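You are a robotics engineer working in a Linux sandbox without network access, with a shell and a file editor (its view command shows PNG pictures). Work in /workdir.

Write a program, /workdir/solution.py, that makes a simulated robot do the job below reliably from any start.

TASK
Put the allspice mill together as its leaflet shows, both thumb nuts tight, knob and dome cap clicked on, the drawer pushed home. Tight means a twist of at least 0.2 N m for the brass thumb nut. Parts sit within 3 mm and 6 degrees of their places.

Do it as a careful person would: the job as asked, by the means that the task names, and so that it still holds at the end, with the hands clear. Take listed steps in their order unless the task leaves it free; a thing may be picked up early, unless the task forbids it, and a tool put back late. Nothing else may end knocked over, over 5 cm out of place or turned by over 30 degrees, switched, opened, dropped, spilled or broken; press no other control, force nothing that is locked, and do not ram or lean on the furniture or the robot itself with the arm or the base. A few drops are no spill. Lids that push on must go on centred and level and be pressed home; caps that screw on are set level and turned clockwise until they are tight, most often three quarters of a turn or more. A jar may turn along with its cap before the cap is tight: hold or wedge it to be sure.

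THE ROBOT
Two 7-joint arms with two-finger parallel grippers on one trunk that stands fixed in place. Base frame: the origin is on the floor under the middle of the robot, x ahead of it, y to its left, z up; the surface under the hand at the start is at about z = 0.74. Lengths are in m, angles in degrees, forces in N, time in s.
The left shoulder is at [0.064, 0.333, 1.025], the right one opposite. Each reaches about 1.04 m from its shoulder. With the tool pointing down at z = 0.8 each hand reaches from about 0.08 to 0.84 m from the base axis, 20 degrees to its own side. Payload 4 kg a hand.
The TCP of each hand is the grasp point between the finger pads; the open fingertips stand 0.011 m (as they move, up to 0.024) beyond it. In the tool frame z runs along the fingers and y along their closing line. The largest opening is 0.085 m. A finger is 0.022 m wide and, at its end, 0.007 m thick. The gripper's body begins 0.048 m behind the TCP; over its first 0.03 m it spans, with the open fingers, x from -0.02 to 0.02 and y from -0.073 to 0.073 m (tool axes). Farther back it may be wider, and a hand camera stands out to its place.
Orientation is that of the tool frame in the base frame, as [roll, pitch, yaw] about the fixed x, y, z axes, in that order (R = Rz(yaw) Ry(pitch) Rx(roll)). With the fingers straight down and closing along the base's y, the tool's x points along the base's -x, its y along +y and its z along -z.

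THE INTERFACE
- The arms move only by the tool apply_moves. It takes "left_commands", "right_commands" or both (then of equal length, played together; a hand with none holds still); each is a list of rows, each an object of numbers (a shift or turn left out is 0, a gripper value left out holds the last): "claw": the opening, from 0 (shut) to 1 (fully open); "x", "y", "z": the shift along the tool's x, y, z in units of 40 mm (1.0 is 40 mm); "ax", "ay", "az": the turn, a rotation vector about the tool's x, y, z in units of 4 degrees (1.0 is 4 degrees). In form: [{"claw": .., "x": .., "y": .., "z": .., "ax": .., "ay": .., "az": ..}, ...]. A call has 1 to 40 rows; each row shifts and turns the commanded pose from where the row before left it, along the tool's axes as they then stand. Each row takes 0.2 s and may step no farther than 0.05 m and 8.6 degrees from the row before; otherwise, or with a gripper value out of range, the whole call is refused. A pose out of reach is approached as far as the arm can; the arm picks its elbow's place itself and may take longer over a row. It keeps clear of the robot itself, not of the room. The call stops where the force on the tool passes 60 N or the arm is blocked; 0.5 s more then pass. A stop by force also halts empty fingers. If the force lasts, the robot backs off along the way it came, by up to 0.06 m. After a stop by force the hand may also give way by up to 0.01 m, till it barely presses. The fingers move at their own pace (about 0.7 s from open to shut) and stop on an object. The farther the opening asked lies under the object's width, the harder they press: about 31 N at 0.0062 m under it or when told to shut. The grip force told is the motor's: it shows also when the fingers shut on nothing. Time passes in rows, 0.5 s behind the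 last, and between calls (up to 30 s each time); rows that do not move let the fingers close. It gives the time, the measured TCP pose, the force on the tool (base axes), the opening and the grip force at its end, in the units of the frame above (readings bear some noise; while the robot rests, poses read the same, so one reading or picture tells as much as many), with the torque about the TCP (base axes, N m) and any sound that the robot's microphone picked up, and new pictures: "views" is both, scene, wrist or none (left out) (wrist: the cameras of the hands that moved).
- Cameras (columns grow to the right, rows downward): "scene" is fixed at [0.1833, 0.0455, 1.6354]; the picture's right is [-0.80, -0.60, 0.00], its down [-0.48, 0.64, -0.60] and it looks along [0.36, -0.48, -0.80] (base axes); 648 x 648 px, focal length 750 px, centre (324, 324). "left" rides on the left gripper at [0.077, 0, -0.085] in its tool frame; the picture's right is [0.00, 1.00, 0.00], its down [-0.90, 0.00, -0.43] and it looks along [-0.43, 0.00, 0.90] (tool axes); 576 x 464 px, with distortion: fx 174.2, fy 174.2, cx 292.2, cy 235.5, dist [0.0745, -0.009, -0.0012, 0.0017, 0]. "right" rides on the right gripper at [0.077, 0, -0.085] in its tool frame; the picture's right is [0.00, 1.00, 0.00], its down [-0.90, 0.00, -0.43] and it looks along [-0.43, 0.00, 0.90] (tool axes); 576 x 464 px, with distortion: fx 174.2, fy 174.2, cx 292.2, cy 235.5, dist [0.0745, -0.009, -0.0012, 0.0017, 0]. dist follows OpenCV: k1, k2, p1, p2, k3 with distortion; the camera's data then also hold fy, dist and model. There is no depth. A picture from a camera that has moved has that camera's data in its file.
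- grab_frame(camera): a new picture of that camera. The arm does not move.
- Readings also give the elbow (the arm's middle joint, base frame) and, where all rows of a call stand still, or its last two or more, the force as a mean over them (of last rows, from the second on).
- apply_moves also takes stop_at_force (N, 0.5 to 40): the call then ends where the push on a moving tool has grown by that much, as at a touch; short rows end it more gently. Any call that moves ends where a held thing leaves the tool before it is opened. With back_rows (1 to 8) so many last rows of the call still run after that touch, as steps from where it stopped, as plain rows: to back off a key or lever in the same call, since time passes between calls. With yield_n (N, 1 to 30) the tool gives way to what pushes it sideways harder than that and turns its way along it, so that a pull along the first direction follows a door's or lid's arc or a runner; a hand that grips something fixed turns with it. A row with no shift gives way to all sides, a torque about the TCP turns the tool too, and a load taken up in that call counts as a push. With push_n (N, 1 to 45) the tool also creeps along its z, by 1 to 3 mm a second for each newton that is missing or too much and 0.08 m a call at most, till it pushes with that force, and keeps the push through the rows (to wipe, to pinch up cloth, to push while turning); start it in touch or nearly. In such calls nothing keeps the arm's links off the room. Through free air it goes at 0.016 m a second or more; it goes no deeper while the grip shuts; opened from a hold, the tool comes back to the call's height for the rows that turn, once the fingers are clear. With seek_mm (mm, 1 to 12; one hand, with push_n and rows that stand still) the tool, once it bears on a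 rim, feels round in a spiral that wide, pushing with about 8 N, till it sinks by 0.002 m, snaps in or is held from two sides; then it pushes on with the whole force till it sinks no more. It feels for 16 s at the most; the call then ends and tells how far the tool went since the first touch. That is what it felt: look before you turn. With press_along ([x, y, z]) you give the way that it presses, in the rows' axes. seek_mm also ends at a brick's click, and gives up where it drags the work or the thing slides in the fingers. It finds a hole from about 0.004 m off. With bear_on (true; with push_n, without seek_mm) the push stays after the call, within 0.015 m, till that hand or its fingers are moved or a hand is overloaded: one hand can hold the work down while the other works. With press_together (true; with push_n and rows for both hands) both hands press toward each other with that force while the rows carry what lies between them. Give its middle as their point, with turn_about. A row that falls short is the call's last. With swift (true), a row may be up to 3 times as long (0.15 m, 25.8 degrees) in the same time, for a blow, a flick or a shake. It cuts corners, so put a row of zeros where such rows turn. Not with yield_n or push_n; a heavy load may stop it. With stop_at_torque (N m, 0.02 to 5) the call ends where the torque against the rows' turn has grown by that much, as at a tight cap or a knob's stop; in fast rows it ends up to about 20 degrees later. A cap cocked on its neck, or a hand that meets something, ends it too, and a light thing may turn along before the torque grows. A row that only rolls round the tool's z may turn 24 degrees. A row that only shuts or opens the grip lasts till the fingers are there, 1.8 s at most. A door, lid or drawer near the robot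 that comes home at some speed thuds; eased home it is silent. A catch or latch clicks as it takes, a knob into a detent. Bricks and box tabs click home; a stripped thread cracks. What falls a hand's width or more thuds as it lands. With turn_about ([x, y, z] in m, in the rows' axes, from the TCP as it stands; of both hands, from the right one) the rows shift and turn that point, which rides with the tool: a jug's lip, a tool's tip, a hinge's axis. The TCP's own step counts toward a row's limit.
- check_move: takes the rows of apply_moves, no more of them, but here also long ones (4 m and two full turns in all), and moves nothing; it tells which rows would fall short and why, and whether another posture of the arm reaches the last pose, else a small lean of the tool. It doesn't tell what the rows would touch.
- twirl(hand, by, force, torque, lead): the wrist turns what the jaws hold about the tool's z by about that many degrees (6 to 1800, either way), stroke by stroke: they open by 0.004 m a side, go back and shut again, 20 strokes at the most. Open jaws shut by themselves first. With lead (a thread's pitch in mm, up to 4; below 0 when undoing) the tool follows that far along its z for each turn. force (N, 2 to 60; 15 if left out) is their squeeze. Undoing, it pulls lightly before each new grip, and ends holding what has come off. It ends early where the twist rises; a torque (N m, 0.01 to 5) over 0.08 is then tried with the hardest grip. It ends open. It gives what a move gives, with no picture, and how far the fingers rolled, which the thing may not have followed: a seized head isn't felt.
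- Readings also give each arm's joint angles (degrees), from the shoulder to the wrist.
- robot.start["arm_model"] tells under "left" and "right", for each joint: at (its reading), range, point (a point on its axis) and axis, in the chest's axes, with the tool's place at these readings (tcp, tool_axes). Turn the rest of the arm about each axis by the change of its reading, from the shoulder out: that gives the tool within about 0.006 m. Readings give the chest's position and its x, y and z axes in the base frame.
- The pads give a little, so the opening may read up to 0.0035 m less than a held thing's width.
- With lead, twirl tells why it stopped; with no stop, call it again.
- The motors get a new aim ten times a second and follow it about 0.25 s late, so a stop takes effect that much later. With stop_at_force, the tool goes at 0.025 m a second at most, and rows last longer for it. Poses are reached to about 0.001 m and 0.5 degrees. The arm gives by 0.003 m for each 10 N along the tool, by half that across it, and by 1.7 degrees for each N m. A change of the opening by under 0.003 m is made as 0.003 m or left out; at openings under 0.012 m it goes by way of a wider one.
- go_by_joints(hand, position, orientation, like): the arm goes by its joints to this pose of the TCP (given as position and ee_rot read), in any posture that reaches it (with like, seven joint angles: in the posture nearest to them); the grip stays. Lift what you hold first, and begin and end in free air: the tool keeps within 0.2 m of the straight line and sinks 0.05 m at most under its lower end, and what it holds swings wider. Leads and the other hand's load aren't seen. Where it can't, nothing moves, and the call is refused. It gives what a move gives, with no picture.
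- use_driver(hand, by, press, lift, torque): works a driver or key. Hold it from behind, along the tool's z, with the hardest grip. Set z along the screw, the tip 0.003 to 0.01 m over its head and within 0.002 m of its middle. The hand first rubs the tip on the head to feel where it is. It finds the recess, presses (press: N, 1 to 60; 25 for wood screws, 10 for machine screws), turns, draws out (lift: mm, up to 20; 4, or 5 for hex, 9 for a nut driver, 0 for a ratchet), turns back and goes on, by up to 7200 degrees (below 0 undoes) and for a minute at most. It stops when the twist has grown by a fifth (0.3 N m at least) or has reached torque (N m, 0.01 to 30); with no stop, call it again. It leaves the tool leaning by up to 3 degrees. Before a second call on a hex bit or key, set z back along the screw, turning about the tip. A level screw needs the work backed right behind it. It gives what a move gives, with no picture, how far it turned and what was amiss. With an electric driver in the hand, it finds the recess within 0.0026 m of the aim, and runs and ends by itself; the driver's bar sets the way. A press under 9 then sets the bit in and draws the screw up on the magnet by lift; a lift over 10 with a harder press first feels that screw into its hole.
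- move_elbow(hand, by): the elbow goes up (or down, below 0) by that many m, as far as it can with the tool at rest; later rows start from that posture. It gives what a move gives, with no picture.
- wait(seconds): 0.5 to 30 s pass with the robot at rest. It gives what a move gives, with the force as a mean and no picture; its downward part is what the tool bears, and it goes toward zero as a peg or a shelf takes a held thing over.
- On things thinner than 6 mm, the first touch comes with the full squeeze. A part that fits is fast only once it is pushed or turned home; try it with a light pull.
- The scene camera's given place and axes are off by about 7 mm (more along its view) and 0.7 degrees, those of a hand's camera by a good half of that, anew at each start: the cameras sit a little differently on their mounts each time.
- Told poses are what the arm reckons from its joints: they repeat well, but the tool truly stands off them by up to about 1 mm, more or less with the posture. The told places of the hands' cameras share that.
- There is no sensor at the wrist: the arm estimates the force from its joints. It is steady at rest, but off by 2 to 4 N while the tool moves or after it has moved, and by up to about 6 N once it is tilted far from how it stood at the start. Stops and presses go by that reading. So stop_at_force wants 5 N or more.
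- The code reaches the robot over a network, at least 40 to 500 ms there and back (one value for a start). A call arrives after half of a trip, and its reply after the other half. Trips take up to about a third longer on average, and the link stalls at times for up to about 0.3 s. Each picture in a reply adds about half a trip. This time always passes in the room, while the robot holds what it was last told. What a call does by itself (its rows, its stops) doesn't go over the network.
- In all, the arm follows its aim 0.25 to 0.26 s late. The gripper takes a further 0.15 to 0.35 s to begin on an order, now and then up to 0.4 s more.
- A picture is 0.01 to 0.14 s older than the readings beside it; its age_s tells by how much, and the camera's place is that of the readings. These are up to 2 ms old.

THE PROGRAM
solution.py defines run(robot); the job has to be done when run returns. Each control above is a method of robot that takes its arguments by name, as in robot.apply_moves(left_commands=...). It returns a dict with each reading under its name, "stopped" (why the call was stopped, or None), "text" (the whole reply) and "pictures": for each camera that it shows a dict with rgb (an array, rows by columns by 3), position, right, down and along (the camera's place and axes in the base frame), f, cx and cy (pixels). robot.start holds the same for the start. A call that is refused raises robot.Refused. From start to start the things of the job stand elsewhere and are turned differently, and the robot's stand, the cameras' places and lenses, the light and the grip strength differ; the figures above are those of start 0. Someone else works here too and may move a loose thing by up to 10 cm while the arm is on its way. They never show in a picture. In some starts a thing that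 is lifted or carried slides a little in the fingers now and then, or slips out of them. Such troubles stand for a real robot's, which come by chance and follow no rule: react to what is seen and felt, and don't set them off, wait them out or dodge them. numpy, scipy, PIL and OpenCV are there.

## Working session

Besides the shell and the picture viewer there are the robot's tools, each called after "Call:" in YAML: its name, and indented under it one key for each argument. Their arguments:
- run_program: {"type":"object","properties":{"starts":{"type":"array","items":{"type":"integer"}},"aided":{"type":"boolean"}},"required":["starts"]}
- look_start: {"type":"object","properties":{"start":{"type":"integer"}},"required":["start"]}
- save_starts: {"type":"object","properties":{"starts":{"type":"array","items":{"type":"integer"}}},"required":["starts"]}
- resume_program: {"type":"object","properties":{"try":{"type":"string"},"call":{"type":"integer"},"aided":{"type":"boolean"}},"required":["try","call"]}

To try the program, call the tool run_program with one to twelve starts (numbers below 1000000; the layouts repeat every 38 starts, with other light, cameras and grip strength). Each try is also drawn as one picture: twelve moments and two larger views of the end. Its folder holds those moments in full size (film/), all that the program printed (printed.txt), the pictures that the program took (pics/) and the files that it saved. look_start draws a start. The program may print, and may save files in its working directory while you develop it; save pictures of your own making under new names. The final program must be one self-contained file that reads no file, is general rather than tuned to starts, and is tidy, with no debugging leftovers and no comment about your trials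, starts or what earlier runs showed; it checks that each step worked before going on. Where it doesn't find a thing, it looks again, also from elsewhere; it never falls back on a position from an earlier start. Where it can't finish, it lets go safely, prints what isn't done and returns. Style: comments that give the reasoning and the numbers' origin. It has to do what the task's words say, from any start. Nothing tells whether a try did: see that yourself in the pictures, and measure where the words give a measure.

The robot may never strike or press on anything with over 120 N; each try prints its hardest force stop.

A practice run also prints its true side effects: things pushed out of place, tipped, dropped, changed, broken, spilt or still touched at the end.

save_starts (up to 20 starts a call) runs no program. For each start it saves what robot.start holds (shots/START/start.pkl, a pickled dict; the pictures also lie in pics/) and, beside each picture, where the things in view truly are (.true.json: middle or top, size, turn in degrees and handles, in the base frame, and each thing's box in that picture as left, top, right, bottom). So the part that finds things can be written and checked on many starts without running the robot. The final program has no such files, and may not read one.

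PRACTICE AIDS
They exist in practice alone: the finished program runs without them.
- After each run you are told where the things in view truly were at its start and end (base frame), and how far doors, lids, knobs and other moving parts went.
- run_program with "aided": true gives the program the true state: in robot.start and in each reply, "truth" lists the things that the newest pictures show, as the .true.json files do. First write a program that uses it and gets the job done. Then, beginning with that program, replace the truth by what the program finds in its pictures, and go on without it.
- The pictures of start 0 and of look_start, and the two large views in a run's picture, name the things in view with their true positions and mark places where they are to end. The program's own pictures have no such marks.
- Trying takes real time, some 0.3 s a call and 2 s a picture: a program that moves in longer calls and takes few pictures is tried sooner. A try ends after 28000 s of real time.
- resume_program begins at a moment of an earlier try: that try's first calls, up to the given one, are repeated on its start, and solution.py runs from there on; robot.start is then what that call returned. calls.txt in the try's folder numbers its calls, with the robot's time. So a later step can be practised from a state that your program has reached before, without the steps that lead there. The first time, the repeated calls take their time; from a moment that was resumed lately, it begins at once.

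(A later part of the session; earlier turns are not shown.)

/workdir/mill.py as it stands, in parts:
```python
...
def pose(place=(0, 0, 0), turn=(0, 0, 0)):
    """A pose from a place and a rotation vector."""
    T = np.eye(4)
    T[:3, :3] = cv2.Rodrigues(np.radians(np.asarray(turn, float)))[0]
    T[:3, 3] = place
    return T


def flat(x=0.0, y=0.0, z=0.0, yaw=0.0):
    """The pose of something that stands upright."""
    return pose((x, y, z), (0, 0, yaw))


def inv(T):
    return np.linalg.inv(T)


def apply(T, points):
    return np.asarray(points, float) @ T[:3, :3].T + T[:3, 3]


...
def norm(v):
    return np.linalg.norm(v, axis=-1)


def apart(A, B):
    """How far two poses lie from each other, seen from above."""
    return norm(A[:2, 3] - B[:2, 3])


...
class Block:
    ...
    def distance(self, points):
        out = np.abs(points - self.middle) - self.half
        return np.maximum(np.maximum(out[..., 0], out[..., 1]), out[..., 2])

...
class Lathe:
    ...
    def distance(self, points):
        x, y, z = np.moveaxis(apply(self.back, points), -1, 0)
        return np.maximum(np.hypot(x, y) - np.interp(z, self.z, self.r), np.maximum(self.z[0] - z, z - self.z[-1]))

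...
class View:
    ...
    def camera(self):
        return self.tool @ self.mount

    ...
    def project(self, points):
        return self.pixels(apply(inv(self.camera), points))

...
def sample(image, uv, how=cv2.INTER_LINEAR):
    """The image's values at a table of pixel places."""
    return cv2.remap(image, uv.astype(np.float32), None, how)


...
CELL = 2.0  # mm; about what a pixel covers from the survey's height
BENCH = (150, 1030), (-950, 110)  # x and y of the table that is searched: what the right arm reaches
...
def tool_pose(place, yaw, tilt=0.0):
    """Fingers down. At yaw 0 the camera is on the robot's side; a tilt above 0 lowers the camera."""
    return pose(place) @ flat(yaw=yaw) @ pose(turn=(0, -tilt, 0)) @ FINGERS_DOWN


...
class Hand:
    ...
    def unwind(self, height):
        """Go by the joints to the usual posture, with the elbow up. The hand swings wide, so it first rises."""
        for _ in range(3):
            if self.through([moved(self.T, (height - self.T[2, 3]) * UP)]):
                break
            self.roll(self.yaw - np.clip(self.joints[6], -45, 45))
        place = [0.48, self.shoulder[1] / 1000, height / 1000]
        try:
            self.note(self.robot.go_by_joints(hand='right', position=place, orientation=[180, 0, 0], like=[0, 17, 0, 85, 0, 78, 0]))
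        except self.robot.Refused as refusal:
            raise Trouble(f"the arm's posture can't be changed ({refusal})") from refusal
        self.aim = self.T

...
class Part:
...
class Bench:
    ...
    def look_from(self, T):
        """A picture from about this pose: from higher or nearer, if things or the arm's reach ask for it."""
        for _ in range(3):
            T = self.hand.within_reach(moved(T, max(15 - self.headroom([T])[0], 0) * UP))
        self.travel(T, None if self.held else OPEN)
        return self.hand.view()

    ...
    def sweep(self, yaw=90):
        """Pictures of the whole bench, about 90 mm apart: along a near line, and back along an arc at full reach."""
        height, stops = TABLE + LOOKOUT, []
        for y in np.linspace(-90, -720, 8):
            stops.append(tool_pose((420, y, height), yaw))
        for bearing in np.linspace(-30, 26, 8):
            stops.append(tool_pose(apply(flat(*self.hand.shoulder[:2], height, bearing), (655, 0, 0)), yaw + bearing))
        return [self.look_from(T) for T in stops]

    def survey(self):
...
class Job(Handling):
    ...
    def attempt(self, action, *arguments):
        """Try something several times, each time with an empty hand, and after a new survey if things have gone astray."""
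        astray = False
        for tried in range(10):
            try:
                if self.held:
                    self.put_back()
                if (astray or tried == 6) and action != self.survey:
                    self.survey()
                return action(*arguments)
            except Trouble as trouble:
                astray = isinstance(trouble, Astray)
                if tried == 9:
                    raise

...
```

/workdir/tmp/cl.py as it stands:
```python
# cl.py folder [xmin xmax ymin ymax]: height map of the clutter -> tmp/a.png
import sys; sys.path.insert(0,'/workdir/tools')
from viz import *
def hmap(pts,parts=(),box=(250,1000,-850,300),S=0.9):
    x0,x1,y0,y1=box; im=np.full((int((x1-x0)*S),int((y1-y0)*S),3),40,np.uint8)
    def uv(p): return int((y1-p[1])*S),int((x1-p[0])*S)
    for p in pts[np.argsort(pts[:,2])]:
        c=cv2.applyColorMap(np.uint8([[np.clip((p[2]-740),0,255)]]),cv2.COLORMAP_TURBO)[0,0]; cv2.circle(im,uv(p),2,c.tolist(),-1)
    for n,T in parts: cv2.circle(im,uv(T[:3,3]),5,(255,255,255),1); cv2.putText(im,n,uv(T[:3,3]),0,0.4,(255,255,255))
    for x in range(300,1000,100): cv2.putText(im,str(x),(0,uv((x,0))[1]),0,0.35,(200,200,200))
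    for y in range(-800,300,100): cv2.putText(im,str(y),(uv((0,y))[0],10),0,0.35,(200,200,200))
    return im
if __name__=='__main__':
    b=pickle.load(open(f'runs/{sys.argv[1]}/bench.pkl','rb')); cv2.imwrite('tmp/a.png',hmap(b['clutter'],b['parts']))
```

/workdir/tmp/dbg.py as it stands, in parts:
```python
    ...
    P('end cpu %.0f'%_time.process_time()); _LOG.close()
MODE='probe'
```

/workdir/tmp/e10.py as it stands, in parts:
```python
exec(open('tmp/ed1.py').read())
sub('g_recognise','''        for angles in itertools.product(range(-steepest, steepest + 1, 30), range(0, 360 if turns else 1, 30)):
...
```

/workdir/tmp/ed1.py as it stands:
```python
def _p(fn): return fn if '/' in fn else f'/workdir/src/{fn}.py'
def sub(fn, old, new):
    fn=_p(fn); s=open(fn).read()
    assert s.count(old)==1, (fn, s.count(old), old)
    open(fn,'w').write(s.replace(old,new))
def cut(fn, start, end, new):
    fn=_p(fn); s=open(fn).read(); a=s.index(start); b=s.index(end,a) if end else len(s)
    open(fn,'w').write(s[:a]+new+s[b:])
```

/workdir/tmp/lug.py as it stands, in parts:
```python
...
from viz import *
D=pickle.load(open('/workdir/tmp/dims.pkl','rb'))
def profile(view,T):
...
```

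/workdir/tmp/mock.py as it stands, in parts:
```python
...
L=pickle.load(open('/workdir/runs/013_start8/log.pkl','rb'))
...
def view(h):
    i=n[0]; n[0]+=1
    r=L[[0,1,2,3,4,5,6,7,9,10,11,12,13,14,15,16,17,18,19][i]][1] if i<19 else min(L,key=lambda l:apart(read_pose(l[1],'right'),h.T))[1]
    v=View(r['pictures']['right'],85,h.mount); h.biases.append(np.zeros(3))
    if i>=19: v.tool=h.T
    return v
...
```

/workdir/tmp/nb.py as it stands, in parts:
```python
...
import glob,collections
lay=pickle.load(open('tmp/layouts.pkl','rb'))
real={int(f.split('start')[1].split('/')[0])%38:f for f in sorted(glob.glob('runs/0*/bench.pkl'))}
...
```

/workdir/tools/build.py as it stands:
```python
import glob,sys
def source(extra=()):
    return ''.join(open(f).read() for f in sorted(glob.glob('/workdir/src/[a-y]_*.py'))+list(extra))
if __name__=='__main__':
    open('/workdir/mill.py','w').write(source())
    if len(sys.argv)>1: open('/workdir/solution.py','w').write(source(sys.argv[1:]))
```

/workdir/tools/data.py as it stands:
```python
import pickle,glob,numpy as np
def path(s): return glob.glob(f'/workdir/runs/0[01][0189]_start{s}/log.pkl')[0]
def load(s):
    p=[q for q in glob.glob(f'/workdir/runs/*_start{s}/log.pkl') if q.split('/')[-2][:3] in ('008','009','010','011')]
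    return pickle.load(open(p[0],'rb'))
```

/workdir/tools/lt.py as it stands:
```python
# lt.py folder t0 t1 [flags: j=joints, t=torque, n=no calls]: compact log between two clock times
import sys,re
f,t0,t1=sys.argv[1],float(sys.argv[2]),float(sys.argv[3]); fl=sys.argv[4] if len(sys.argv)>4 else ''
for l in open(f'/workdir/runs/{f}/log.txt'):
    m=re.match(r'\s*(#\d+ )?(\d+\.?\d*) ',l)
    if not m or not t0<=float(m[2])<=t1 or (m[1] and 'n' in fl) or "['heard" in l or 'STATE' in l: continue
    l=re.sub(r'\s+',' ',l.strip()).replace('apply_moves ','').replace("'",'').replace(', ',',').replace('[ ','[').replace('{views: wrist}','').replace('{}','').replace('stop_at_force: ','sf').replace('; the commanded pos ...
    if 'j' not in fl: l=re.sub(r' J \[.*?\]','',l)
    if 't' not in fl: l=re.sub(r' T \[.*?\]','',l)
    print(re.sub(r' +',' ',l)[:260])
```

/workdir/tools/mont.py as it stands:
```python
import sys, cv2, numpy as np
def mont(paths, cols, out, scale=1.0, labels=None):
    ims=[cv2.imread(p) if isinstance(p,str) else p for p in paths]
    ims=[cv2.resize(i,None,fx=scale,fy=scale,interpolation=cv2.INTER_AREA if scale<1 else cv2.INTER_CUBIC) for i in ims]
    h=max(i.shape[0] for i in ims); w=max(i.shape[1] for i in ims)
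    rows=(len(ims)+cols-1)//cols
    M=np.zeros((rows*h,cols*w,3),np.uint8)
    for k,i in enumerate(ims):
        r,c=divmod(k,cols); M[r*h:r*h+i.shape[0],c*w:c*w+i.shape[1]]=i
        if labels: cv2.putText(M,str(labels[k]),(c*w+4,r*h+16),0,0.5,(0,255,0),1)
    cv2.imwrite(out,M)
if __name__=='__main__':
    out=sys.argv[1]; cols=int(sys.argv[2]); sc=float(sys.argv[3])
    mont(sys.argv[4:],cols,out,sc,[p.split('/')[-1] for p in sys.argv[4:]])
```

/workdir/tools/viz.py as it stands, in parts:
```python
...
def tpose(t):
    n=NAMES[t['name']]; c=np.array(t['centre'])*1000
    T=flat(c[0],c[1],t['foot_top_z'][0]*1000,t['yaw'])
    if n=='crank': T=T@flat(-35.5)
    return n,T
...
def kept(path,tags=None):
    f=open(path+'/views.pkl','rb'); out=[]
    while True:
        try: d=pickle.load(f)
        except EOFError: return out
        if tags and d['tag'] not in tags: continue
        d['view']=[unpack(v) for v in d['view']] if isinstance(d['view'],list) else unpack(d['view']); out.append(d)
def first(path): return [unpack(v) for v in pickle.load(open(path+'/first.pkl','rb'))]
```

Call:
run_program:
  starts: [4,5,6,7,8,17,22,26,9,31]

```text
start 4: the program ran to its end; ended at 115 s after 32 calls; force stops 0; side effects: none; picture: runs/025_start4/film.png
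truly, at the start (base frame, m): walnut mill box middle [0.714, -0.393, 0.806], turned -91.0 degrees; ring burr middle [0.65, -0.62, 0.75], turned -22.0 degrees; burr spindle middle [0.759, -0.241, 0.804], turned -93.0 degrees; copper hopper middle [0.583, -0.174, 0.763], turned -83.0 degrees; iron bridge middle [0.706, -0.203, 0.767], turned -93.0 degrees; brass bush middle [0.601, -0.408, 0.75], turned 27.0 degrees; red grind ring middle [0.473, -0.437, 0.747], turned 20.0 degrees; steel crank middle [0.725, -0.581, 0.749], turned 117.0 degrees; catch drawer middle [0.555, -0.313, 0.76], turned -4.0 degrees; brass thumb nut middle [0.701, -0.7, 0.747], turned 100.0 degrees; brass thumb nut middle [0.6, -0.55, 0.747], turned 1.0 degrees; black dome cap middle [0.555, -0.702, 0.749], turned 136.0 degrees; walnut crank knob middle [0.528, -0.531, 0.754], turned 62.0 degrees; cork stopper middle [0.532, -0.037, 0.752], turned -90.0 degrees; cork stopper middle [0.532, -0.099, 0.752], turned -90.0 degrees; cork stopper middle [0.532, 0.025, 0.752], turned -90.0 degrees
truly, at the end (base frame, m): walnut mill box middle [0.714, -0.393, 0.806], turned -91.0 degrees; ring burr middle [0.65, -0.62, 0.75], turned -22.0 degrees; burr spindle middle [0.759, -0.241, 0.804], turned -93.0 degrees; copper hopper middle [0.583, -0.174, 0.763], turned -83.0 degrees; iron bridge middle [0.706, -0.203, 0.767], turned -93.0 degrees; brass bush middle [0.601, -0.408, 0.75], turned 27.0 degrees; red grind ring middle [0.473, -0.437, 0.747], turned 20.0 degrees; steel crank middle [0.725, -0.581, 0.749], turned 117.0 degrees; catch drawer middle [0.555, -0.313, 0.76], turned -4.0 degrees; brass thumb nut middle [0.701, -0.7, 0.747], turned 100.0 degrees; brass thumb nut middle [0.6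, -0.55, 0.747], turned 1.0 degrees; black dome cap middle [0.555, -0.702, 0.749], turned 136.0 degrees; walnut crank knob middle [0.528, -0.531, 0.754], turned 62.0 degrees; lemongrass stalk middle [0.547, 0.349, 0.787], turned -90.0 degrees; cork stopper middle [0.532, -0.099, 0.752], turned -90.0 degrees; cork stopper middle [0.532, -0.037, 0.752], turned -90.0 degrees

start 5: the program ran to its end; ended at 146 s after 41 calls; force stops 0; side effects: none; picture: runs/025_start5/film.png
truly, at the start (base frame, m): walnut mill box middle [0.696, -0.347, 0.806], turned -91.0 degrees; ring burr middle [0.569, -0.513, 0.75], turned 89.0 degrees; burr spindle middle [0.757, -0.203, 0.804], turned -85.0 degrees; copper hopper middle [0.56, -0.161, 0.763], turned -57.0 degrees; iron bridge middle [0.699, -0.173, 0.767], turned -85.0 degrees; brass bush middle [0.814, -0.048, 0.75], turned 54.0 degrees; red grind ring middle [0.617, -0.661, 0.747], turned 118.0 degrees; steel crank middle [0.568, -0.393, 0.749], turned -56.0 degrees; catch drawer middle [0.415, -0.373, 0.76], turned 17.0 degrees; brass thumb nut middle [0.381, -0.515, 0.747], turned -109.0 degrees; brass thumb nut middle [0.735, -0.646, 0.747], turned 177.0 degrees; black dome cap middle [0.542, -0.313, 0.749], turned -168.0 degrees; walnut crank knob middle [0.737, -0.508, 0.754], turned -61.0 degrees; cork stopper middle [0.532, -0.049, 0.752], turned -90.0 degrees; cork stopper middle [0.532, 0.013, 0.752], turned -90.0 degrees; cork stopper middle [0.532, 0.075, 0.752], turned -90.0 degrees
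truly, at the end (base frame, m): walnut mill box middle [0.696, -0.347, 0.806], turned -91.0 degrees; ring burr middle [0.569, -0.513, 0.75], turned 89.0 degrees; burr spindle middle [0.757, -0.203, 0.804], turned -85.0 degrees; copper hopper middle [0.56, -0.161, 0.763], turned -57.0 degrees; iron bridge middle [0.699, -0.173, 0.767], turned -85.0 degrees; brass bush middle [0.814, -0.048, 0.75], turned 54.0 degrees; red grind ring middle [0.617, -0.661, 0.747], turned 118.0 degrees; steel crank middle [0.568, -0.393, 0.749], turned -56.0 degrees; catch drawer middle [0.415, -0.373, 0.76], turned 17.0 degrees; brass thumb nut middle [0.381, -0.515, 0.747], turned -109.0 degrees; brass thumb nut middle [0.735, -0.646, 0.747], turned 177.0 degrees; black dome cap middle [0.542, -0.313, 0.749], turned -168.0 degrees; walnut crank knob middle [0.737, -0.508, 0.754], turned -61.0 degrees; lemongrass stalk middle [0.547, 0.399, 0.787], turned -90.0 degrees; top rail middle [0.547, 0.225, 0.746], turned -88.0 degrees; cork stopper middle [0.532, -0.049, 0.752], turned -90.0 degrees

start 6: the program ran to its end; ended at 124 s after 38 calls; force stops 0; side effects: none; picture: runs/025_start6/film.png
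truly, at the start (base frame, m): walnut mill box middle [0.656, -0.297, 0.806], turned -87.0 degrees; ring burr middle [0.35, -0.459, 0.75], turned -25.0 degrees; burr spindle middle [0.696, -0.158, 0.804], turned -85.0 degrees; copper hopper middle [0.505, -0.196, 0.763], turned -169.0 degrees; iron bridge middle [0.638, -0.127, 0.767], turned -85.0 degrees; brass bush middle [0.625, -0.409, 0.75], turned 126.0 degrees; red grind ring middle [0.577, -0.445, 0.747], turned -93.0 degrees; steel crank middle [0.559, -0.642, 0.749], turned -78.0 degrees; catch drawer middle [0.396, -0.146, 0.76], turned -94.0 degrees; brass thumb nut middle [0.419, -0.32, 0.747], turned -107.0 degrees; brass thumb nut middle [0.554, -0.514, 0.747], turned -162.0 degrees; black dome cap middle [0.493, -0.449, 0.749], turned 45.0 degrees; walnut crank knob middle [0.483, -0.365, 0.754], turned 69.0 degrees; cork stopper middle [0.482, 0.001, 0.752], turned -90.0 degrees; cork stopper middle [0.482, 0.063, 0.752], turned -90.0 degrees; cork stopper middle [0.482, 0.125, 0.752], turned -90.0 degrees
truly, at the end (base frame, m): walnut mill box middle [0.656, -0.297, 0.806], turned -87.0 degrees; ring burr middle [0.35, -0.459, 0.75], turned -25.0 degrees; burr spindle middle [0.696, -0.158, 0.804], turned -85.0 degrees; copper hopper middle [0.505, -0.196, 0.763], turned -169.0 degrees; iron bridge middle [0.638, -0.127, 0.767], turned -85.0 degrees; brass bush middle [0.625, -0.409, 0.75], turned 126.0 degrees; red grind ring middle [0.577, -0.445, 0.747], turned -93.0 degrees; steel crank middle [0.559, -0.642, 0.749], turned -78.0 degrees; catch drawer middle [0.396, -0.146, 0.76], turned -94.0 degrees; brass thumb nut middle [0.419, -0.32, 0.747], turned -107.0 degrees; brass thumb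 nut middle [0.554, -0.514, 0.747], turned -162.0 degrees; black dome cap middle [0.493, -0.449, 0.749], turned 45.0 degrees; walnut crank knob middle [0.483, -0.365, 0.754], turned 69.0 degrees; lemongrass stalk middle [0.497, 0.449, 0.787], turned -90.0 degrees; top rail middle [0.497, 0.275, 0.746], turned -88.0 degrees; cork stopper middle [0.482, 0.125, 0.752], turned -90.0 degrees

start 7: the program ran to its end; ended at 135 s after 38 calls; force stops 0; side effects: none; picture: runs/025_start7/film.png
truly, at the start (base frame, m): walnut mill box middle [0.66, -0.439, 0.806], turned -85.0 degrees; ring burr middle [0.467, -0.686, 0.75], turned 82.0 degrees; burr spindle middle [0.635, -0.234, 0.804], turned -84.0 degrees; copper hopper middle [0.486, -0.257, 0.763], turned 45.0 degrees; iron bridge middle [0.577, -0.205, 0.767], turned -84.0 degrees; brass bush middle [0.692, -0.14, 0.75], turned 36.0 degrees; red grind ring middle [0.33, -0.455, 0.747], turned -107.0 degrees; steel crank middle [0.463, -0.609, 0.749], turned 164.0 degrees; catch drawer middle [0.494, -0.397, 0.76], turned -145.0 degrees; brass thumb nut middle [0.594, -0.559, 0.747], turned -86.0 degrees; brass thumb nut middle [0.654, -0.725, 0.747], turned 116.0 degrees; black dome cap middle [0.618, -0.664, 0.749], turned -180.0 degrees; walnut crank knob middle [0.402, -0.324, 0.754], turned -161.0 degrees; cork stopper middle [0.482, -0.099, 0.752], turned -90.0 degrees; cork stopper middle [0.482, -0.037, 0.752], turned -90.0 degrees; price sign middle [0.56, -0.035, 0.763], turned -90.0 degrees
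truly, at the end (base frame, m): walnut mill box middle [0.66, -0.439, 0.806], turned -85.0 degrees; ring burr middle [0.467, -0.686, 0.75], turned 82.0 degrees; burr spindle middle [0.635, -0.234, 0.804], turned -84.0 degrees; copper hopper middle [0.486, -0.257, 0.763], turned 45.0 degrees; iron bridge middle [0.577, -0.205, 0.767], turned -84.0 degrees; brass bush middle [0.692, -0.14, 0.75], turned 36.0 degrees; red grind ring middle [0.33, -0.455, 0.747], turned -107.0 degrees; steel crank middle [0.463, -0.609, 0.749], turned 164.0 degrees; catch drawer middle [0.494, -0.397, 0.76], turned -145.0 degrees; brass thumb nut middle [0.594, -0.559, 0.747], turned -86.0 degrees; brass thumb nut middle [0.654, -0.725, 0.747], turned 116.0 degrees; black dome cap middle [0.618, -0.664, 0.749], turned -180.0 degrees; walnut crank knob middle [0.402, -0.324, 0.754], turned -161.0 degrees; lemongrass stalk middle [0.497, 0.349, 0.787], turned -90.0 degrees; spindle stand middle [0.604, -0.202, 0.751], turned -84.0 degrees; cork stopper middle [0.482, -0.099, 0.752], turned -90.0 degrees

start 8: the program ran to its end; ended at 92 s after 29 calls; force stops 0; side effects: none; picture: runs/025_start8/film.png
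truly, at the start (base frame, m): walnut mill box middle [0.656, -0.444, 0.806], turned 82.0 degrees; ring burr middle [0.435, -0.669, 0.75], turned 60.0 degrees; burr spindle middle [0.712, -0.304, 0.804], turned -90.0 degrees; copper hopper middle [0.555, -0.226, 0.763], turned 151.0 degrees; iron bridge middle [0.657, -0.269, 0.767], turned -90.0 degrees; brass bush middle [0.483, -0.289, 0.75], turned 168.0 degrees; red grind ring middle [0.426, -0.765, 0.747], turned 12.0 degrees; steel crank middle [0.671, -0.639, 0.749], turned -159.0 degrees; catch drawer middle [0.372, -0.414, 0.76], turned 38.0 degrees; brass thumb nut middle [0.483, -0.481, 0.747], turned -135.0 degrees; brass thumb nut middle [0.57, -0.578, 0.747], turned -179.0 degrees; black dome cap middle [0.487, -0.548, 0.749], turned -83.0 degrees; walnut crank knob middle [0.653, -0.788, 0.754], turned 171.0 degrees; header sign middle [0.701, -0.085, 0.83], turned -90.0 degrees; rack upright middle [0.627, -0.057, 0.782], turned -90.0 degrees; rack upright middle [0.627, -0.113, 0.782], turned -90.0 degrees
truly, at the end (base frame, m): walnut mill box middle [0.656, -0.444, 0.806], turned 82.0 degrees; ring burr middle [0.435, -0.669, 0.75], turned 60.0 degrees; burr spindle middle [0.712, -0.304, 0.804], turned -90.0 degrees; copper hopper middle [0.555, -0.226, 0.763], turned 151.0 degrees; iron bridge middle [0.657, -0.269, 0.767], turned -90.0 degrees; brass bush middle [0.483, -0.289, 0.75], turned 168.0 degrees; red grind ring middle [0.426, -0.765, 0.747], turned 12.0 degrees; steel crank middle [0.671, -0.639, 0.749], turned -159.0 degrees; catch drawer middle [0.372, -0.414, 0.76], turned 38.0 degrees; brass thumb nut middle [0.483, -0.481, 0.747], turned -135.0 degrees; brass thumb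 nut middle [0.57, -0.578, 0.747], turned -179.0 degrees; black dome cap middle [0.487, -0.548, 0.749], turned -83.0 degrees; walnut crank knob middle [0.653, -0.788, 0.754], turned 171.0 degrees; lemongrass stalk middle [0.497, 0.299, 0.787], turned -90.0 degrees; cork stopper middle [0.482, -0.149, 0.752], turned -90.0 degrees; cork stopper middle [0.482, -0.087, 0.752], turned -90.0 degrees

start 17: the program ran to its end; ended at 94 s after 29 calls; force stops 0; side effects: none; picture: runs/025_start17/film.png
truly, at the start (base frame, m): walnut mill box middle [0.475, -0.56, 0.806], turned -72.0 degrees; ring burr middle [0.741, -0.398, 0.75], turned -155.0 degrees; burr spindle middle [0.815, -0.2, 0.804], turned -90.0 degrees; copper hopper middle [0.535, -0.137, 0.763], turned -69.0 degrees; iron bridge middle [0.76, -0.165, 0.767], turned -90.0 degrees; brass bush middle [0.709, -0.179, 0.75], turned 62.0 degrees; red grind ring middle [0.706, -0.515, 0.747], turned 140.0 degrees; steel crank middle [0.458, -0.41, 0.749], turned 165.0 degrees; catch drawer middle [0.611, -0.37, 0.76], turned -104.0 degrees; brass thumb nut middle [0.826, -0.687, 0.747], turned -146.0 degrees; brass thumb nut middle [0.621, -0.25, 0.747], turned 83.0 degrees; black dome cap middle [0.492, -0.318, 0.749], turned -85.0 degrees; walnut crank knob middle [0.722, -0.593, 0.754], turned -4.0 degrees; cork stopper middle [0.582, -0.049, 0.752], turned -90.0 degrees; cork stopper middle [0.582, 0.013, 0.752], turned -90.0 degrees; cork stopper middle [0.582, 0.075, 0.752], turned -90.0 degrees
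truly, at the end (base frame, m): walnut mill box middle [0.475, -0.56, 0.806], turned -72.0 degrees; ring burr middle [0.741, -0.398, 0.75], turned -155.0 degrees; burr spindle middle [0.815, -0.2, 0.804], turned -90.0 degrees; copper hopper middle [0.535, -0.137, 0.763], turned -69.0 degrees; iron bridge middle [0.76, -0.165, 0.767], turned -90.0 degrees; brass bush middle [0.709, -0.179, 0.75], turned 62.0 degrees; red grind ring middle [0.706, -0.515, 0.747], turned 140.0 degrees; steel crank middle [0.458, -0.41, 0.749], turned 165.0 degrees; catch drawer middle [0.611, -0.37, 0.76], turned -104.0 degrees; brass thumb nut middle [0.826, -0.687, 0.747], turned -146.0 degrees; brass thumb nut middle [0.621, -0.25, 0.747], turned 83.0 degrees; black dome cap middle [0.492, -0.318, 0.749], turned -85.0 degrees; walnut crank knob middle [0.722, -0.593, 0.754], turned -4.0 degrees; lemongrass stalk middle [0.597, 0.399, 0.787], turned -90.0 degrees; cork stopper middle [0.582, -0.049, 0.752], turned -90.0 degrees

start 22: the program ran to its end; ended at 90 s after 29 calls; force stops 0; side effects: none; picture: runs/025_start22/film.png
truly, at the start (base frame, m): walnut mill box middle [0.709, -0.316, 0.806], turned 93.0 degrees; ring burr middle [0.616, -0.536, 0.75], turned -12.0 degrees; burr spindle middle [0.804, -0.162, 0.804], turned -88.0 degrees; copper hopper middle [0.664, -0.125, 0.763], turned -70.0 degrees; iron bridge middle [0.748, -0.128, 0.767], turned -88.0 degrees; brass bush middle [0.522, -0.105, 0.75], turned 88.0 degrees; red grind ring middle [0.772, -0.484, 0.747], turned 174.0 degrees; steel crank middle [0.501, -0.392, 0.749], turned -178.0 degrees; catch drawer middle [0.52, -0.298, 0.76], turned -69.0 degrees; brass thumb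 nut middle [0.538, -0.592, 0.747], turned -87.0 degrees; brass thumb nut middle [0.703, -0.558, 0.747], turned 18.0 degrees; black dome cap middle [0.583, -0.412, 0.749], turned -178.0 degrees; walnut crank knob middle [0.657, -0.46, 0.754], turned 71.0 degrees; cork stopper middle [0.582, 0.001, 0.752], turned -90.0 degrees; cork stopper middle [0.582, 0.063, 0.752], turned -90.0 degrees; cork stopper middle [0.582, 0.125, 0.752], turned -90.0 degrees
truly, at the end (base frame, m): walnut mill box middle [0.709, -0.316, 0.806], turned 93.0 degrees; ring burr middle [0.616, -0.536, 0.75], turned -12.0 degrees; burr spindle middle [0.804, -0.162, 0.804], turned -88.0 degrees; copper hopper middle [0.664, -0.125, 0.763], turned -70.0 degrees; iron bridge middle [0.748, -0.128, 0.767], turned -88.0 degrees; brass bush middle [0.522, -0.105, 0.75], turned 88.0 degrees; red grind ring middle [0.772, -0.484, 0.747], turned 174.0 degrees; steel crank middle [0.501, -0.392, 0.749], turned -178.0 degrees; catch drawer middle [0.52, -0.298, 0.76], turned -69.0 degrees; brass thumb nut middle [0.538, -0.592, 0.747], turned -87.0 degrees; brass thumb nut middle [0.703, -0.558, 0.747], turned 18.0 degrees; black dome cap middle [0.583, -0.412, 0.749], turned -178.0 degrees; walnut crank knob middle [0.657, -0.46, 0.754], turned 71.0 degrees; lemongrass stalk middle [0.597, 0.449, 0.787], turned -90.0 degrees; top rail middle [0.597, 0.275, 0.746], turned -88.0 degrees

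start 26: the program ran to its end; ended at 89 s after 29 calls; force stops 0; side effects: none; picture: runs/025_start26/film.png
truly, at the start (base frame, m): walnut mill box middle [0.647, -0.385, 0.806], turned -87.0 degrees; ring burr middle [0.511, -0.625, 0.75], turned -37.0 degrees; burr spindle middle [0.661, -0.225, 0.804], turned -87.0 degrees; copper hopper middle [0.478, -0.11, 0.763], turned 175.0 degrees; iron bridge middle [0.604, -0.194, 0.767], turned -87.0 degrees; brass bush middle [0.802, -0.049, 0.75], turned -100.0 degrees; red grind ring middle [0.578, -0.716, 0.747], turned 2.0 degrees; steel crank middle [0.509, -0.368, 0.749], turned -130.0 degrees; catch drawer middle [0.47, -0.225, 0.76], turned 63.0 degrees; brass thumb nut middle [0.382, -0.526, 0.747], turned -80.0 degrees; brass thumb nut middle [0.387, -0.398, 0.747], turned -12.0 degrees; black dome cap middle [0.436, -0.372, 0.749], turned -87.0 degrees; walnut crank knob middle [0.642, -0.599, 0.754], turned 82.0 degrees; cork stopper middle [0.482, 0.013, 0.752], turned -90.0 degrees; cork stopper middle [0.482, -0.049, 0.752], turned -90.0 degrees; cork stopper middle [0.482, 0.075, 0.752], turned -90.0 degrees
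truly, at the end (base frame, m): walnut mill box middle [0.647, -0.385, 0.806], turned -87.0 degrees; ring burr middle [0.511, -0.625, 0.75], turned -37.0 degrees; burr spindle middle [0.661, -0.225, 0.804], turned -87.0 degrees; copper hopper middle [0.478, -0.11, 0.763], turned 175.0 degrees; iron bridge middle [0.604, -0.194, 0.767], turned -87.0 degrees; brass bush middle [0.802, -0.049, 0.75], turned -100.0 degrees; red grind ring middle [0.578, -0.716, 0.747], turned 2.0 degrees; steel crank middle [0.509, -0.368, 0.749], turned -130.0 degrees; catch drawer middle [0.47, -0.225, 0.76], turned 63.0 degrees; brass thumb nut middle [0.382, -0.526, 0.747], turned -80.0 degrees; brass thumb nut middle [0.387, -0.398, 0.747], turned -12.0 degrees; black dome cap middle [0.436, -0.372, 0.749], turned -87.0 degrees; walnut crank knob middle [0.642, -0.599, 0.754], turned 82.0 degrees; lemongrass stalk middle [0.497, 0.399, 0.787], turned -90.0 degrees; spindle stand middle [0.631, -0.192, 0.751], turned -87.0 degrees; top rail middle [0.497, 0.225, 0.746], turned -88.0 degrees

start 9: the program ran to its end; ended at 91 s after 29 calls; force stops 0; side effects: none; picture: runs/025_start9/film.png
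truly, at the start (base frame, m): walnut mill box middle [0.685, -0.285, 0.806], turned -89.0 degrees; ring burr middle [0.426, -0.276, 0.75], turned -176.0 degrees; burr spindle middle [0.765, -0.15, 0.804], turned -90.0 degrees; copper hopper middle [0.528, -0.251, 0.763], turned 39.0 degrees; iron bridge middle [0.71, -0.115, 0.767], turned -90.0 degrees; brass bush middle [0.866, -0.012, 0.75], turned -54.0 degrees; red grind ring middle [0.647, -0.611, 0.747], turned -174.0 degrees; steel crank middle [0.487, -0.401, 0.749], turned -137.0 degrees; catch drawer middle [0.599, -0.134, 0.76], turned -20.0 degrees; brass thumb nut middle [0.569, -0.538, 0.747], turned -32.0 degrees; brass thumb nut middle [0.626, -0.395, 0.747], turned -144.0 degrees; black dome cap middle [0.605, -0.491, 0.749], turned 160.0 degrees; walnut crank knob middle [0.76, -0.526, 0.754], turned 91.0 degrees; cork stopper middle [0.532, 0.001, 0.752], turned -90.0 degrees; cork stopper middle [0.532, 0.063, 0.752], turned -90.0 degrees; cork stopper middle [0.532, 0.125, 0.752], turned -90.0 degrees
truly, at the end (base frame, m): walnut mill box middle [0.685, -0.285, 0.806], turned -89.0 degrees; ring burr middle [0.426, -0.276, 0.75], turned -176.0 degrees; burr spindle middle [0.765, -0.15, 0.804], turned -90.0 degrees; copper hopper middle [0.528, -0.251, 0.763], turned 39.0 degrees; iron bridge middle [0.71, -0.115, 0.767], turned -90.0 degrees; brass bush middle [0.866, -0.012, 0.75], turned -54.0 degrees; red grind ring middle [0.647, -0.611, 0.747], turned -174.0 degrees; steel crank middle [0.487, -0.401, 0.749], turned -137.0 degrees; catch drawer middle [0.599, -0.134, 0.76], turned -20.0 degrees; brass thumb nut middle [0.569, -0.538, 0.747], turned -32.0 degrees; brass thumb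 nut middle [0.626, -0.395, 0.747], turned -144.0 degrees; black dome cap middle [0.605, -0.491, 0.749], turned 160.0 degrees; walnut crank knob middle [0.76, -0.526, 0.754], turned 91.0 degrees; lemongrass stalk middle [0.547, 0.449, 0.787], turned -90.0 degrees; top rail middle [0.547, 0.275, 0.746], turned -88.0 degrees; cork stopper middle [0.532, 0.125, 0.752], turned -90.0 degrees

start 31: the program ran to its end; ended at 95 s after 29 calls; force stops 0; side effects: none; picture: runs/025_start31/film.png
truly, at the start (base frame, m): walnut mill box middle [0.749, -0.69, 0.806], turned 19.0 degrees; ring burr middle [0.452, -0.233, 0.75], turned 140.0 degrees; burr spindle middle [0.672, -0.273, 0.804], turned -94.0 degrees; copper hopper middle [0.448, -0.146, 0.763], turned -31.0 degrees; iron bridge middle [0.62, -0.234, 0.767], turned -94.0 degrees; brass bush middle [0.654, -0.084, 0.75], turned -122.0 degrees; red grind ring middle [0.606, -0.485, 0.747], turned -150.0 degrees; steel crank middle [0.518, -0.566, 0.749], turned 149.0 degrees; catch drawer middle [0.646, -0.401, 0.76], turned -95.0 degrees; brass thumb nut middle [0.554, -0.404, 0.747], turned -87.0 degrees; brass thumb nut middle [0.677, -0.564, 0.747], turned 94.0 degrees; black dome cap middle [0.557, -0.218, 0.749], turned -83.0 degrees; walnut crank knob middle [0.509, -0.461, 0.754], turned -79.0 degrees; cork stopper middle [0.482, -0.049, 0.752], turned -90.0 degrees; cork stopper middle [0.482, 0.013, 0.752], turned -90.0 degrees; price sign middle [0.56, 0.015, 0.763], turned -90.0 degrees
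truly, at the end (base frame, m): walnut mill box middle [0.749, -0.69, 0.806], turned 19.0 degrees; ring burr middle [0.452, -0.233, 0.75], turned 140.0 degrees; burr spindle middle [0.672, -0.273, 0.804], turned -94.0 degrees; copper hopper middle [0.448, -0.146, 0.763], turned -31.0 degrees; iron bridge middle [0.62, -0.234, 0.767], turned -94.0 degrees; brass bush middle [0.654, -0.084, 0.75], turned -122.0 degrees; red grind ring middle [0.606, -0.485, 0.747], turned -150.0 degrees; steel crank middle [0.518, -0.566, 0.749], turned 149.0 degrees; catch drawer middle [0.646, -0.401, 0.76], turned -95.0 degrees; brass thumb nut middle [0.554, -0.404, 0.747], turned -87.0 degrees; brass thumb nut middle [0.677, -0.564, 0.747], turned 94.0 degrees; black dome cap middle [0.557, -0.218, 0.749], turned -83.0 degrees; walnut crank knob middle [0.509, -0.461, 0.754], turned -79.0 degrees; lemongrass stalk middle [0.497, 0.399, 0.787], turned -90.0 degrees; spindle stand middle [0.647, -0.236, 0.751], turned -94.0 degrees; top rail middle [0.497, 0.225, 0.746], turned -88.0 degrees
```

```bash
cd /workdir && export OMP_NUM_THREADS=1 OPENBLAS_NUM_THREADS=1
f() { sed -E 's/ F \[[^]]*\]//; s/ w [0-9.]+ [0-9.-]+//' | cut -c1-250; }
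python3 tools/lt.py 025_start4 0 24 j | f; echo; python3 tools/lt.py 025_start5 90 150 j | f; echo; for s in 6 7; do python3 tools/lt.py 025_start$s 90 150 j | f; done
```

```text
0 start 4
#1 2.5 n=0 -> [278.1 -365.6 1109.3] [180.0,-0.1,180.0] J [-83 -22 -45 105 -15 91 -140]
#2 6.8 n=17 claw=85 -> [419.8 -89.9 989.4] [180.0,-0.2,-89.9] J [-109 -31 -118 92 -28 75 -94]
#3 8.4 n=2 -> [419.6 -90. 1069.5] [-179.8,-0.2,-89.9] J [-109 -27 -116 81 -24 87 -98]
#4 14.6 go_by_joints n=0 {hand: right,position: [0.48,np.float64(-0.33089999999999997),1.07],orientation: [180,0,0],like: [0,17,0,85,0,78,0]} -> [479.8 -331.1 1070.1] [180.0,0.1,0.1] J [-1 15 0 84 0 81 0]
#5 19.0 n=17 claw=85 -> [420.5 -89.3 989.6] [180.0,-0.1,-89.9] J [37 20 5 93 -2 67 -122]
#6 21.6 n=7 claw=85 -> [420. -179.7 989.5] [-179.9,0.1,-90.3] J [28 14 8 101 -2 65 -110]

#29 93.3 n=21 -> [456.7 -580.8 888.8] [-179.6,34.7,-31.6] J [-20 59 33 55 -20 106 16]
#30 97.6 n=17 -> [470.9 -578.4 829.6] [179.8,-55.1,-62.1] J [11 47 21 136 -50 -43 -13]
#31 102.3 n=16 claw=85 -> [462. -611.3 875.5] [-179.9,0.2,-132.1] J [-46 36 -18 92 -167 -54 72]
#32 103.9 n=5 -> [462.6 -611.9 1069.3] [-180.0,0.2,-132.2] J [-54 28 -33 69 -165 -87 71]
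#33 113.8 go_by_joints n=0 {hand: right,position: [0.48,np.float64(-0.3347),np.float64(1.0696353613048457)],orientation: [180,0,0],like: [0,17,0,85,0,78,0]} -> [479.8 -334.8 1069.3] [-179.9,-0.3,0.1] J [-2 15 -2 85 0 80 1]
#34 118.9 n=22 claw=85 -> [460.2 -610.8 875.9] [179.8,-0.3,-132.3] J [-16 36 30 93 -20 56 -80]
#35 123.1 n=18 claw=85 -> [491.5 -606.9 875.3] [179.8,0.0,-32.5] J [-30 37 4 87 -2 56 2]
#36 127.4 n=18 claw=85 -> [482.7 -577.1 875.2] [-180.0,-0.1,67.6] J [-45 37 -23 92 16 55 84]
#37 131.0 n=14 -> [475.4 -453.6 860.7] [-179.7,-55.3,19.6] J [-94 68 -69 138 -21 -17 99]
#38 134.8 n=16 claw=85 -> [429.4 -379.8 875.3] [180.0,0.3,90.1] J [-27 25 -26 114 16 44 82]
#39 139.1 n=18 claw=85 -> [449.5 -403.3 875.2] [-179.9,0.0,-10.0] J [-11 24 0 111 0 45 1]
#40 143.4 n=18 claw=85 -> [422.4 -418.7 874.5] [-179.9,0.0,-110.3] J [7 23 27 116 -15 44 -81]
#41 146.1 n=10 claw=85 -> [450.2 -334.6 1070. ] [179.9,0.3,-89.8] J [18 11 24 90 -5 80 -84]
146 end cpu 19

#30 93.0 n=17 -> [470.4 -578.9 831.2] [-179.7,-54.9,-62.4] J [23 51 40 137 -35 -33 -30]
#31 97.1 n=16 claw=85 -> [462.8 -610.9 875.2] [-179.6,-0.1,-131.9] J [3 50 68 94 -49 70 -56]
#32 101.4 n=18 claw=85 -> [491.8 -606.7 875.1] [-179.9,0.1,-32.2] J [-7 42 44 88 -32 63 26]
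#33 105.6 n=18 claw=85 -> [482.7 -578.1 875.4] [-179.9,0.0,67.9] J [-19 35 18 93 -13 55 110]
#34 109.5 n=14 -> [475.2 -452.1 860.5] [-179.8,-55.0,19.9] J [-41 39 12 140 -107 62 175]
#35 113.2 n=16 claw=85 -> [430.3 -379.6 875.4] [179.7,-0.2,89.8] J [9 23 22 116 -12 44 111]
#36 117.5 n=18 claw=85 -> [449.6 -403.8 875.7] [180.0,0.1,-9.7] J [24 31 51 112 -30 52 32]
#37 121.7 n=18 claw=85 -> [423. -418.7 875. ] [180.0,-0.2,-110.0] J [36 42 78 116 -47 62 -46]
#38 124.3 n=10 claw=85 -> [449.4 -335.1 1069.6] [179.8,0.0,-89.8] J [56 28 88 91 -28 88 -56]
124 end cpu 17
#27 90.7 n=6 claw=85 -> [509.7 50.3 989.7] [-180.0,0.0,-90.0] J [39 41 -3 56 2 82 -131]
#28 92.8 n=6 claw=85 -> [510.6 140. 990.1] [-180.0,0.0,-90.0] J [46 53 -2 32 2 94 -137]
#29 98.1 n=21 -> [455. -581.3 888.8] [-180.0,35.3,-32.3] J [-39 58 -16 53 10 105 -7]
#30 102.7 n=17 -> [470.3 -578.6 829.8] [-179.9,-55.2,-61.9] J [36 63 61 138 0 -27 -72]
#31 106.7 n=16 claw=85 -> [461.6 -611.1 874.8] [179.9,0.1,-131.9] J [-11 38 39 93 -27 58 -73]
#32 111.2 n=18 claw=85 -> [491.7 -607. 875.1] [-179.9,-0.1,-32.1] J [-25 37 12 88 -9 56 8]
#33 115.6 n=18 claw=85 -> [482.1 -577.7 874.6] [179.8,0.2,67.6] J [-40 35 -14 92 10 54 89]
#34 119.5 n=14 -> [473.7 -450.2 860.9] [-179.2,-55.0,19.6] J [-95 71 -73 138 -35 -19 114]
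#35 123.5 n=16 claw=85 -> [429.6 -380.1 874.9] [-180.0,0.2,90.1] J [-24 24 -21 114 12 44 86]
#36 128.0 n=18 claw=85 -> [449.7 -403. 875.1] [-179.9,0.2,-9.7] J [-7 25 5 111 -3 45 4]
#37 132.4 n=18 claw=85 -> [422.6 -418.7 874.7] [-179.9,-0.3,-110.4] J [10 24 32 116 -17 45 -78]
#38 135.3 n=10 claw=85 -> [449.3 -335.1 1069.2] [-179.9,0.3,-90.0] J [22 11 29 91 -6 79 -82]
135 end cpu 18
```

```bash
cd /workdir && export OMP_NUM_THREADS=1 OPENBLAS_NUM_THREADS=1 && cat > tmp/st3.py <<'E'
import sys; sys.path.insert(0,'/workdir/tools'); sys.path.insert(0,'/workdir/tmp')
from viz import *
from cl import hmap
import time
lay=pickle.load(open('tmp/layouts.pkl','rb'))
def stereo_points(a, b, table, known, lean):
    eye, other = a.camera[:3, 3], b.camera[:3, 3]
    line = flat(*eye, np.degrees(np.arctan2(*(other - eye)[1::-1])))
    frame = line @ pose(turn=(lean * np.sign(line[0, 1]), 0, 0)) @ flat(z=table - eye[2])
    xs, ys = np.meshgrid(np.arange(-560, 480, CELL), np.arange(-480, 480, CELL))
    ground = apply(frame, np.dstack([xs, ys, 0 * xs]))
    pictures, free = [], []
    for view in (a, b):
        uv = view.project(ground)
        pictures.append(np.uint8(np.log(sample(view.rgb, uv) + 25.0) * 100 - 320))
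        mask = view.free.copy()
        for points in known:  # with 4 pixels around them
            hull = cv2.convexHull(view.project(points).astype(np.int32))
            cv2.polylines(cv2.fillConvexPoly(mask, hull, 0), [hull], True, 0, 9)
        free.append(sample(mask, uv, cv2.INTER_NEAREST) * (apply(inv(view.camera), ground)[..., 2] > 100))
    least=-4-lean//3
    matcher = cv2.StereoSGBM_create(least, 96, 5, P1=300, P2=2400, disp12MaxDiff=1, preFilterCap=31,
                                    uniquenessRatio=15, speckleWindowSize=60, speckleRange=2)
    shift = matcher.compute(*pictures) / 16
    sharp = np.abs(cv2.Scharr(pictures[0], cv2.CV_32F, 1, 0, scale=1 / 32)).max(axis=2) > 4  # more than wood grain
    j, i = np.nonzero((shift > least+5) & sharp & (free[0] > 0))
    both = free[1][j, np.minimum(i - shift[j, i],xs.shape[1]-1).astype(int)] > 0
    ground, shift = ground[j[both], i[both]], shift[j[both], i[both]] * CELL
    return ground + (shift / (shift + norm(other - eye)))[:, None] * (eye - ground)
def relief(views, table, known=(),leans=(0,50),top=240):
    clouds = [stereo_points(a, b, table, known,lean) for a, b in zip(views, views[1:]) if 60 < apart(a.camera, b.camera) < 130 for lean in leans]
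    low, high = np.array([*BENCH, (table + 8, table + top)]).T + [(50, -50, 0), (50, 150, 0)]
    votes = np.zeros(np.int32((high - low) / 5) + 1, np.uint8)
    for points in clouds:
        votes[tuple(np.int32((points[((points > low) & (points < high)).all(axis=1)] - low) / 5).T)] += 1
    patches, count = ndimage.label(votes, np.ones((3, 3, 3)))
    size, agreed = (np.bincount(patches[votes > n], minlength=count + 1) for n in (0, 1))
    real = (size >= 40) & (agreed >= 3)
    tops = (real[patches] * (np.arange(votes.shape[2]) + 1)).max(axis=2)
    i, j = np.nonzero(tops)
    return low + 5 * np.c_[i + 0.5, j + 0.5, tops[i, j] - 0.5]
def score(s,cl):
    sign=[t for t in lay[s] if t['name']=='header sign'][0]; c=np.array(sign['centre'])*1000
    near=np.abs(cl[:,0]-c[0])<15
    prof=[int(cl[near&(np.abs(cl[:,1]-c[1]-dy)<8),2].max(initial=740)-740) for dy in (-45,-22,0,22,45)]
    false=np.ones(len(cl),bool)
    for t in lay[s]:
        sx,sy,sz=np.array(t['size'])*1000; T=flat(t['centre'][0]*1000,t['centre'][1]*1000,0,t['yaw'])
        false&=Block((-sx/2,sx/2),(-sy/2,sy/2),(0,t['foot_top_z'][1]*1000)).distance(apply(inv(T),cl))>15
    false&=(cl[:,1]<-60)&(cl[:,2]>770)&(cl[:,0]>260)
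    return prof,int(false.sum())
if __name__=='__main__':
  ims=[]
  for s in (26,5,22,17,8,6,4,9,31,7):
    p=f'runs/025_start{s}'; F=first(p); E=[d['view'] for d in kept(p,('extra',))]; b=pickle.load(open(p+'/bench.pkl','rb'))
    known=[Part(n,T).points for n,T in b['parts']]
    out=[]
    for name,V,leans in (('old',F,(0,)),('+570',F+E[0],(0,)),('lean',F,(0,50)),('+570 lean',F+E[0],(0,50)),('+510 lean',F+E[1],(0,50))):
        cl=relief(V,b['table'],known,leans); out.append(f'{name} {score(s,cl)}')
        if name=='+570 lean': ims.append(hmap(cl,b['parts'],S=0.55))
    print(s,' | '.join(out).replace(', ',','),flush=True)
  cv2.imwrite('tmp/a.png',np.vstack([np.hstack(ims[i:i+2]) for i in (0,2,4)]))
E
time python3 tmp/st3.py
```

```text
26 old ([109,79,0,0,0],0) | +570 ([169,169,174,169,174],0) | lean ([109,79,0,0,0],0) | +570 lean ([169,169,174,169,174],0) | +510 lean ([169,169,169,169,174],0)
5 old ([115,80,50,45,45],20) | +570 ([175,170,170,170,175],20) | lean ([145,145,50,45,45],26) | +570 lean ([175,170,170,170,175],26) | +510 lean ([175,160,165,165,175],26)
22 old ([100,0,0,0,0],0) | +570 ([175,170,170,145,150],0) | lean ([135,0,0,0,0],4) | +570 lean ([175,170,170,160,170],4) | +510 lean ([170,110,110,110,125],4)
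17 old ([130,130,0,0,0],0) | +570 ([175,175,165,165,165],0) | lean ([175,175,110,0,0],2) | +570 lean ([175,175,165,165,170],2) | +510 lean ([175,175,140,110,145],2)
8 old ([140,140,110,110,120],18) | +570 ([165,170,165,165,175],20) | lean ([175,160,170,170,170],20) | +570 lean ([175,170,170,170,175],22) | +510 lean ([175,165,170,170,170],21)
6 old ([50,0,0,0,0],0) | +570 ([175,175,175,175,175],1) | lean ([50,0,0,0,0],0) | +570 lean ([175,185,175,175,175],1) | +510 lean ([175,165,170,170,175],0)
4 old ([159,164,124,104,79],20) | +570 ([174,164,169,164,174],23) | lean ([174,169,144,144,79],20) | +570 lean ([174,169,169,169,174],26) | +510 lean ([174,169,169,169,174],24)
9 old ([85,0,0,0,30],0) | +570 ([175,170,175,170,175],0) | lean ([85,0,0,0,35],0) | +570 lean ([175,170,175,170,175],0) | +510 lean ([165,165,160,145,165],0)
31 old ([123,28,0,0,43],4) | +570 ([173,178,173,173,173],4) | lean ([123,78,0,0,43],11) | +570 lean ([173,178,178,173,173],11) | +510 lean ([168,168,168,163,173],11)
7 old ([139,79,0,0,0],7) | +570 ([169,164,169,179,174],26) | lean ([164,169,109,0,0],7) | +570 lean ([169,169,169,179,174],27) | +510 lean ([169,169,169,169,174],8)
real	3m56.006s
user	3m53.663s
sys	0m0.409s
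```

```bash
cd /workdir && export OMP_NUM_THREADS=1 OPENBLAS_NUM_THREADS=1 && cat > tmp/e11.py <<'E'
exec(open('tmp/ed1.py').read())
sub('i_bench','''        """Pictures of the whole bench, about 90 mm apart: along a near line, and back along an arc at full reach."""
''','''        """Pictures of the whole bench, about 90 mm apart: along a near line, and back along an arc at full reach.

        A last line leads past the next kit's sign, whose top can't be seen from the first, nor edge-on from the arc."""
''')
sub('i_bench','''        return [self.look_from(T) for T in stops]
''','''        for y in np.linspace(-130, 140, 4):
            stops.append(tool_pose((570, y, height), yaw))
        return [self.look_from(T) for T in stops]
''')
sub('f_hand','''        place = [0.48, self.shoulder[1] / 1000, height / 1000]
''','''        place = (np.array([480, self.shoulder[1], height]) / 1000).tolist()
''')
sub('z_run','''    except Trouble as trouble:
        left''','''    except Exception as trouble:  # whatever it is, what is held has to be set down
        left''')
sub('/workdir/tmp/dbg.py',"MODE='probe'","MODE='job'")
sub('/workdir/tmp/mock.py',"r=L[[0,1,2,3,4,5,6,7,9,10,11,12,13,14,15,16,17,18,19][i]][1] if i<19","r=L[[0,1,2,3,4,5,6,7,9,10,11,12,13,14,15,16,16,16,16,16,17,18,19][i]][1] if i<23")
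sub('/workdir/tmp/mock.py',"if i>=19:","if i>=23:")
E
python3 tmp/e11.py && python3 tools/build.py tmp/dbg.py && timeout 400 python3 tmp/mock.py 700 2>&1 | tail -5; grep -v '^ *#' /tmp/mock/log.txt | grep -v heard | tail -4 | cut -c1-200
```

```text
    if (rep.get('clock') or 0)>_LIMIT[0]: raise TimeUp()
                                          ^^^^^^^^^^^^^^
solution.TimeUp

maxrss MB 292.640625
    if (rep.get('clock') or 0)>_LIMIT[0]: raise TimeUp()
                                          ^^^^^^^^^^^^^^
solution.TimeUp
699 end cpu 76
```

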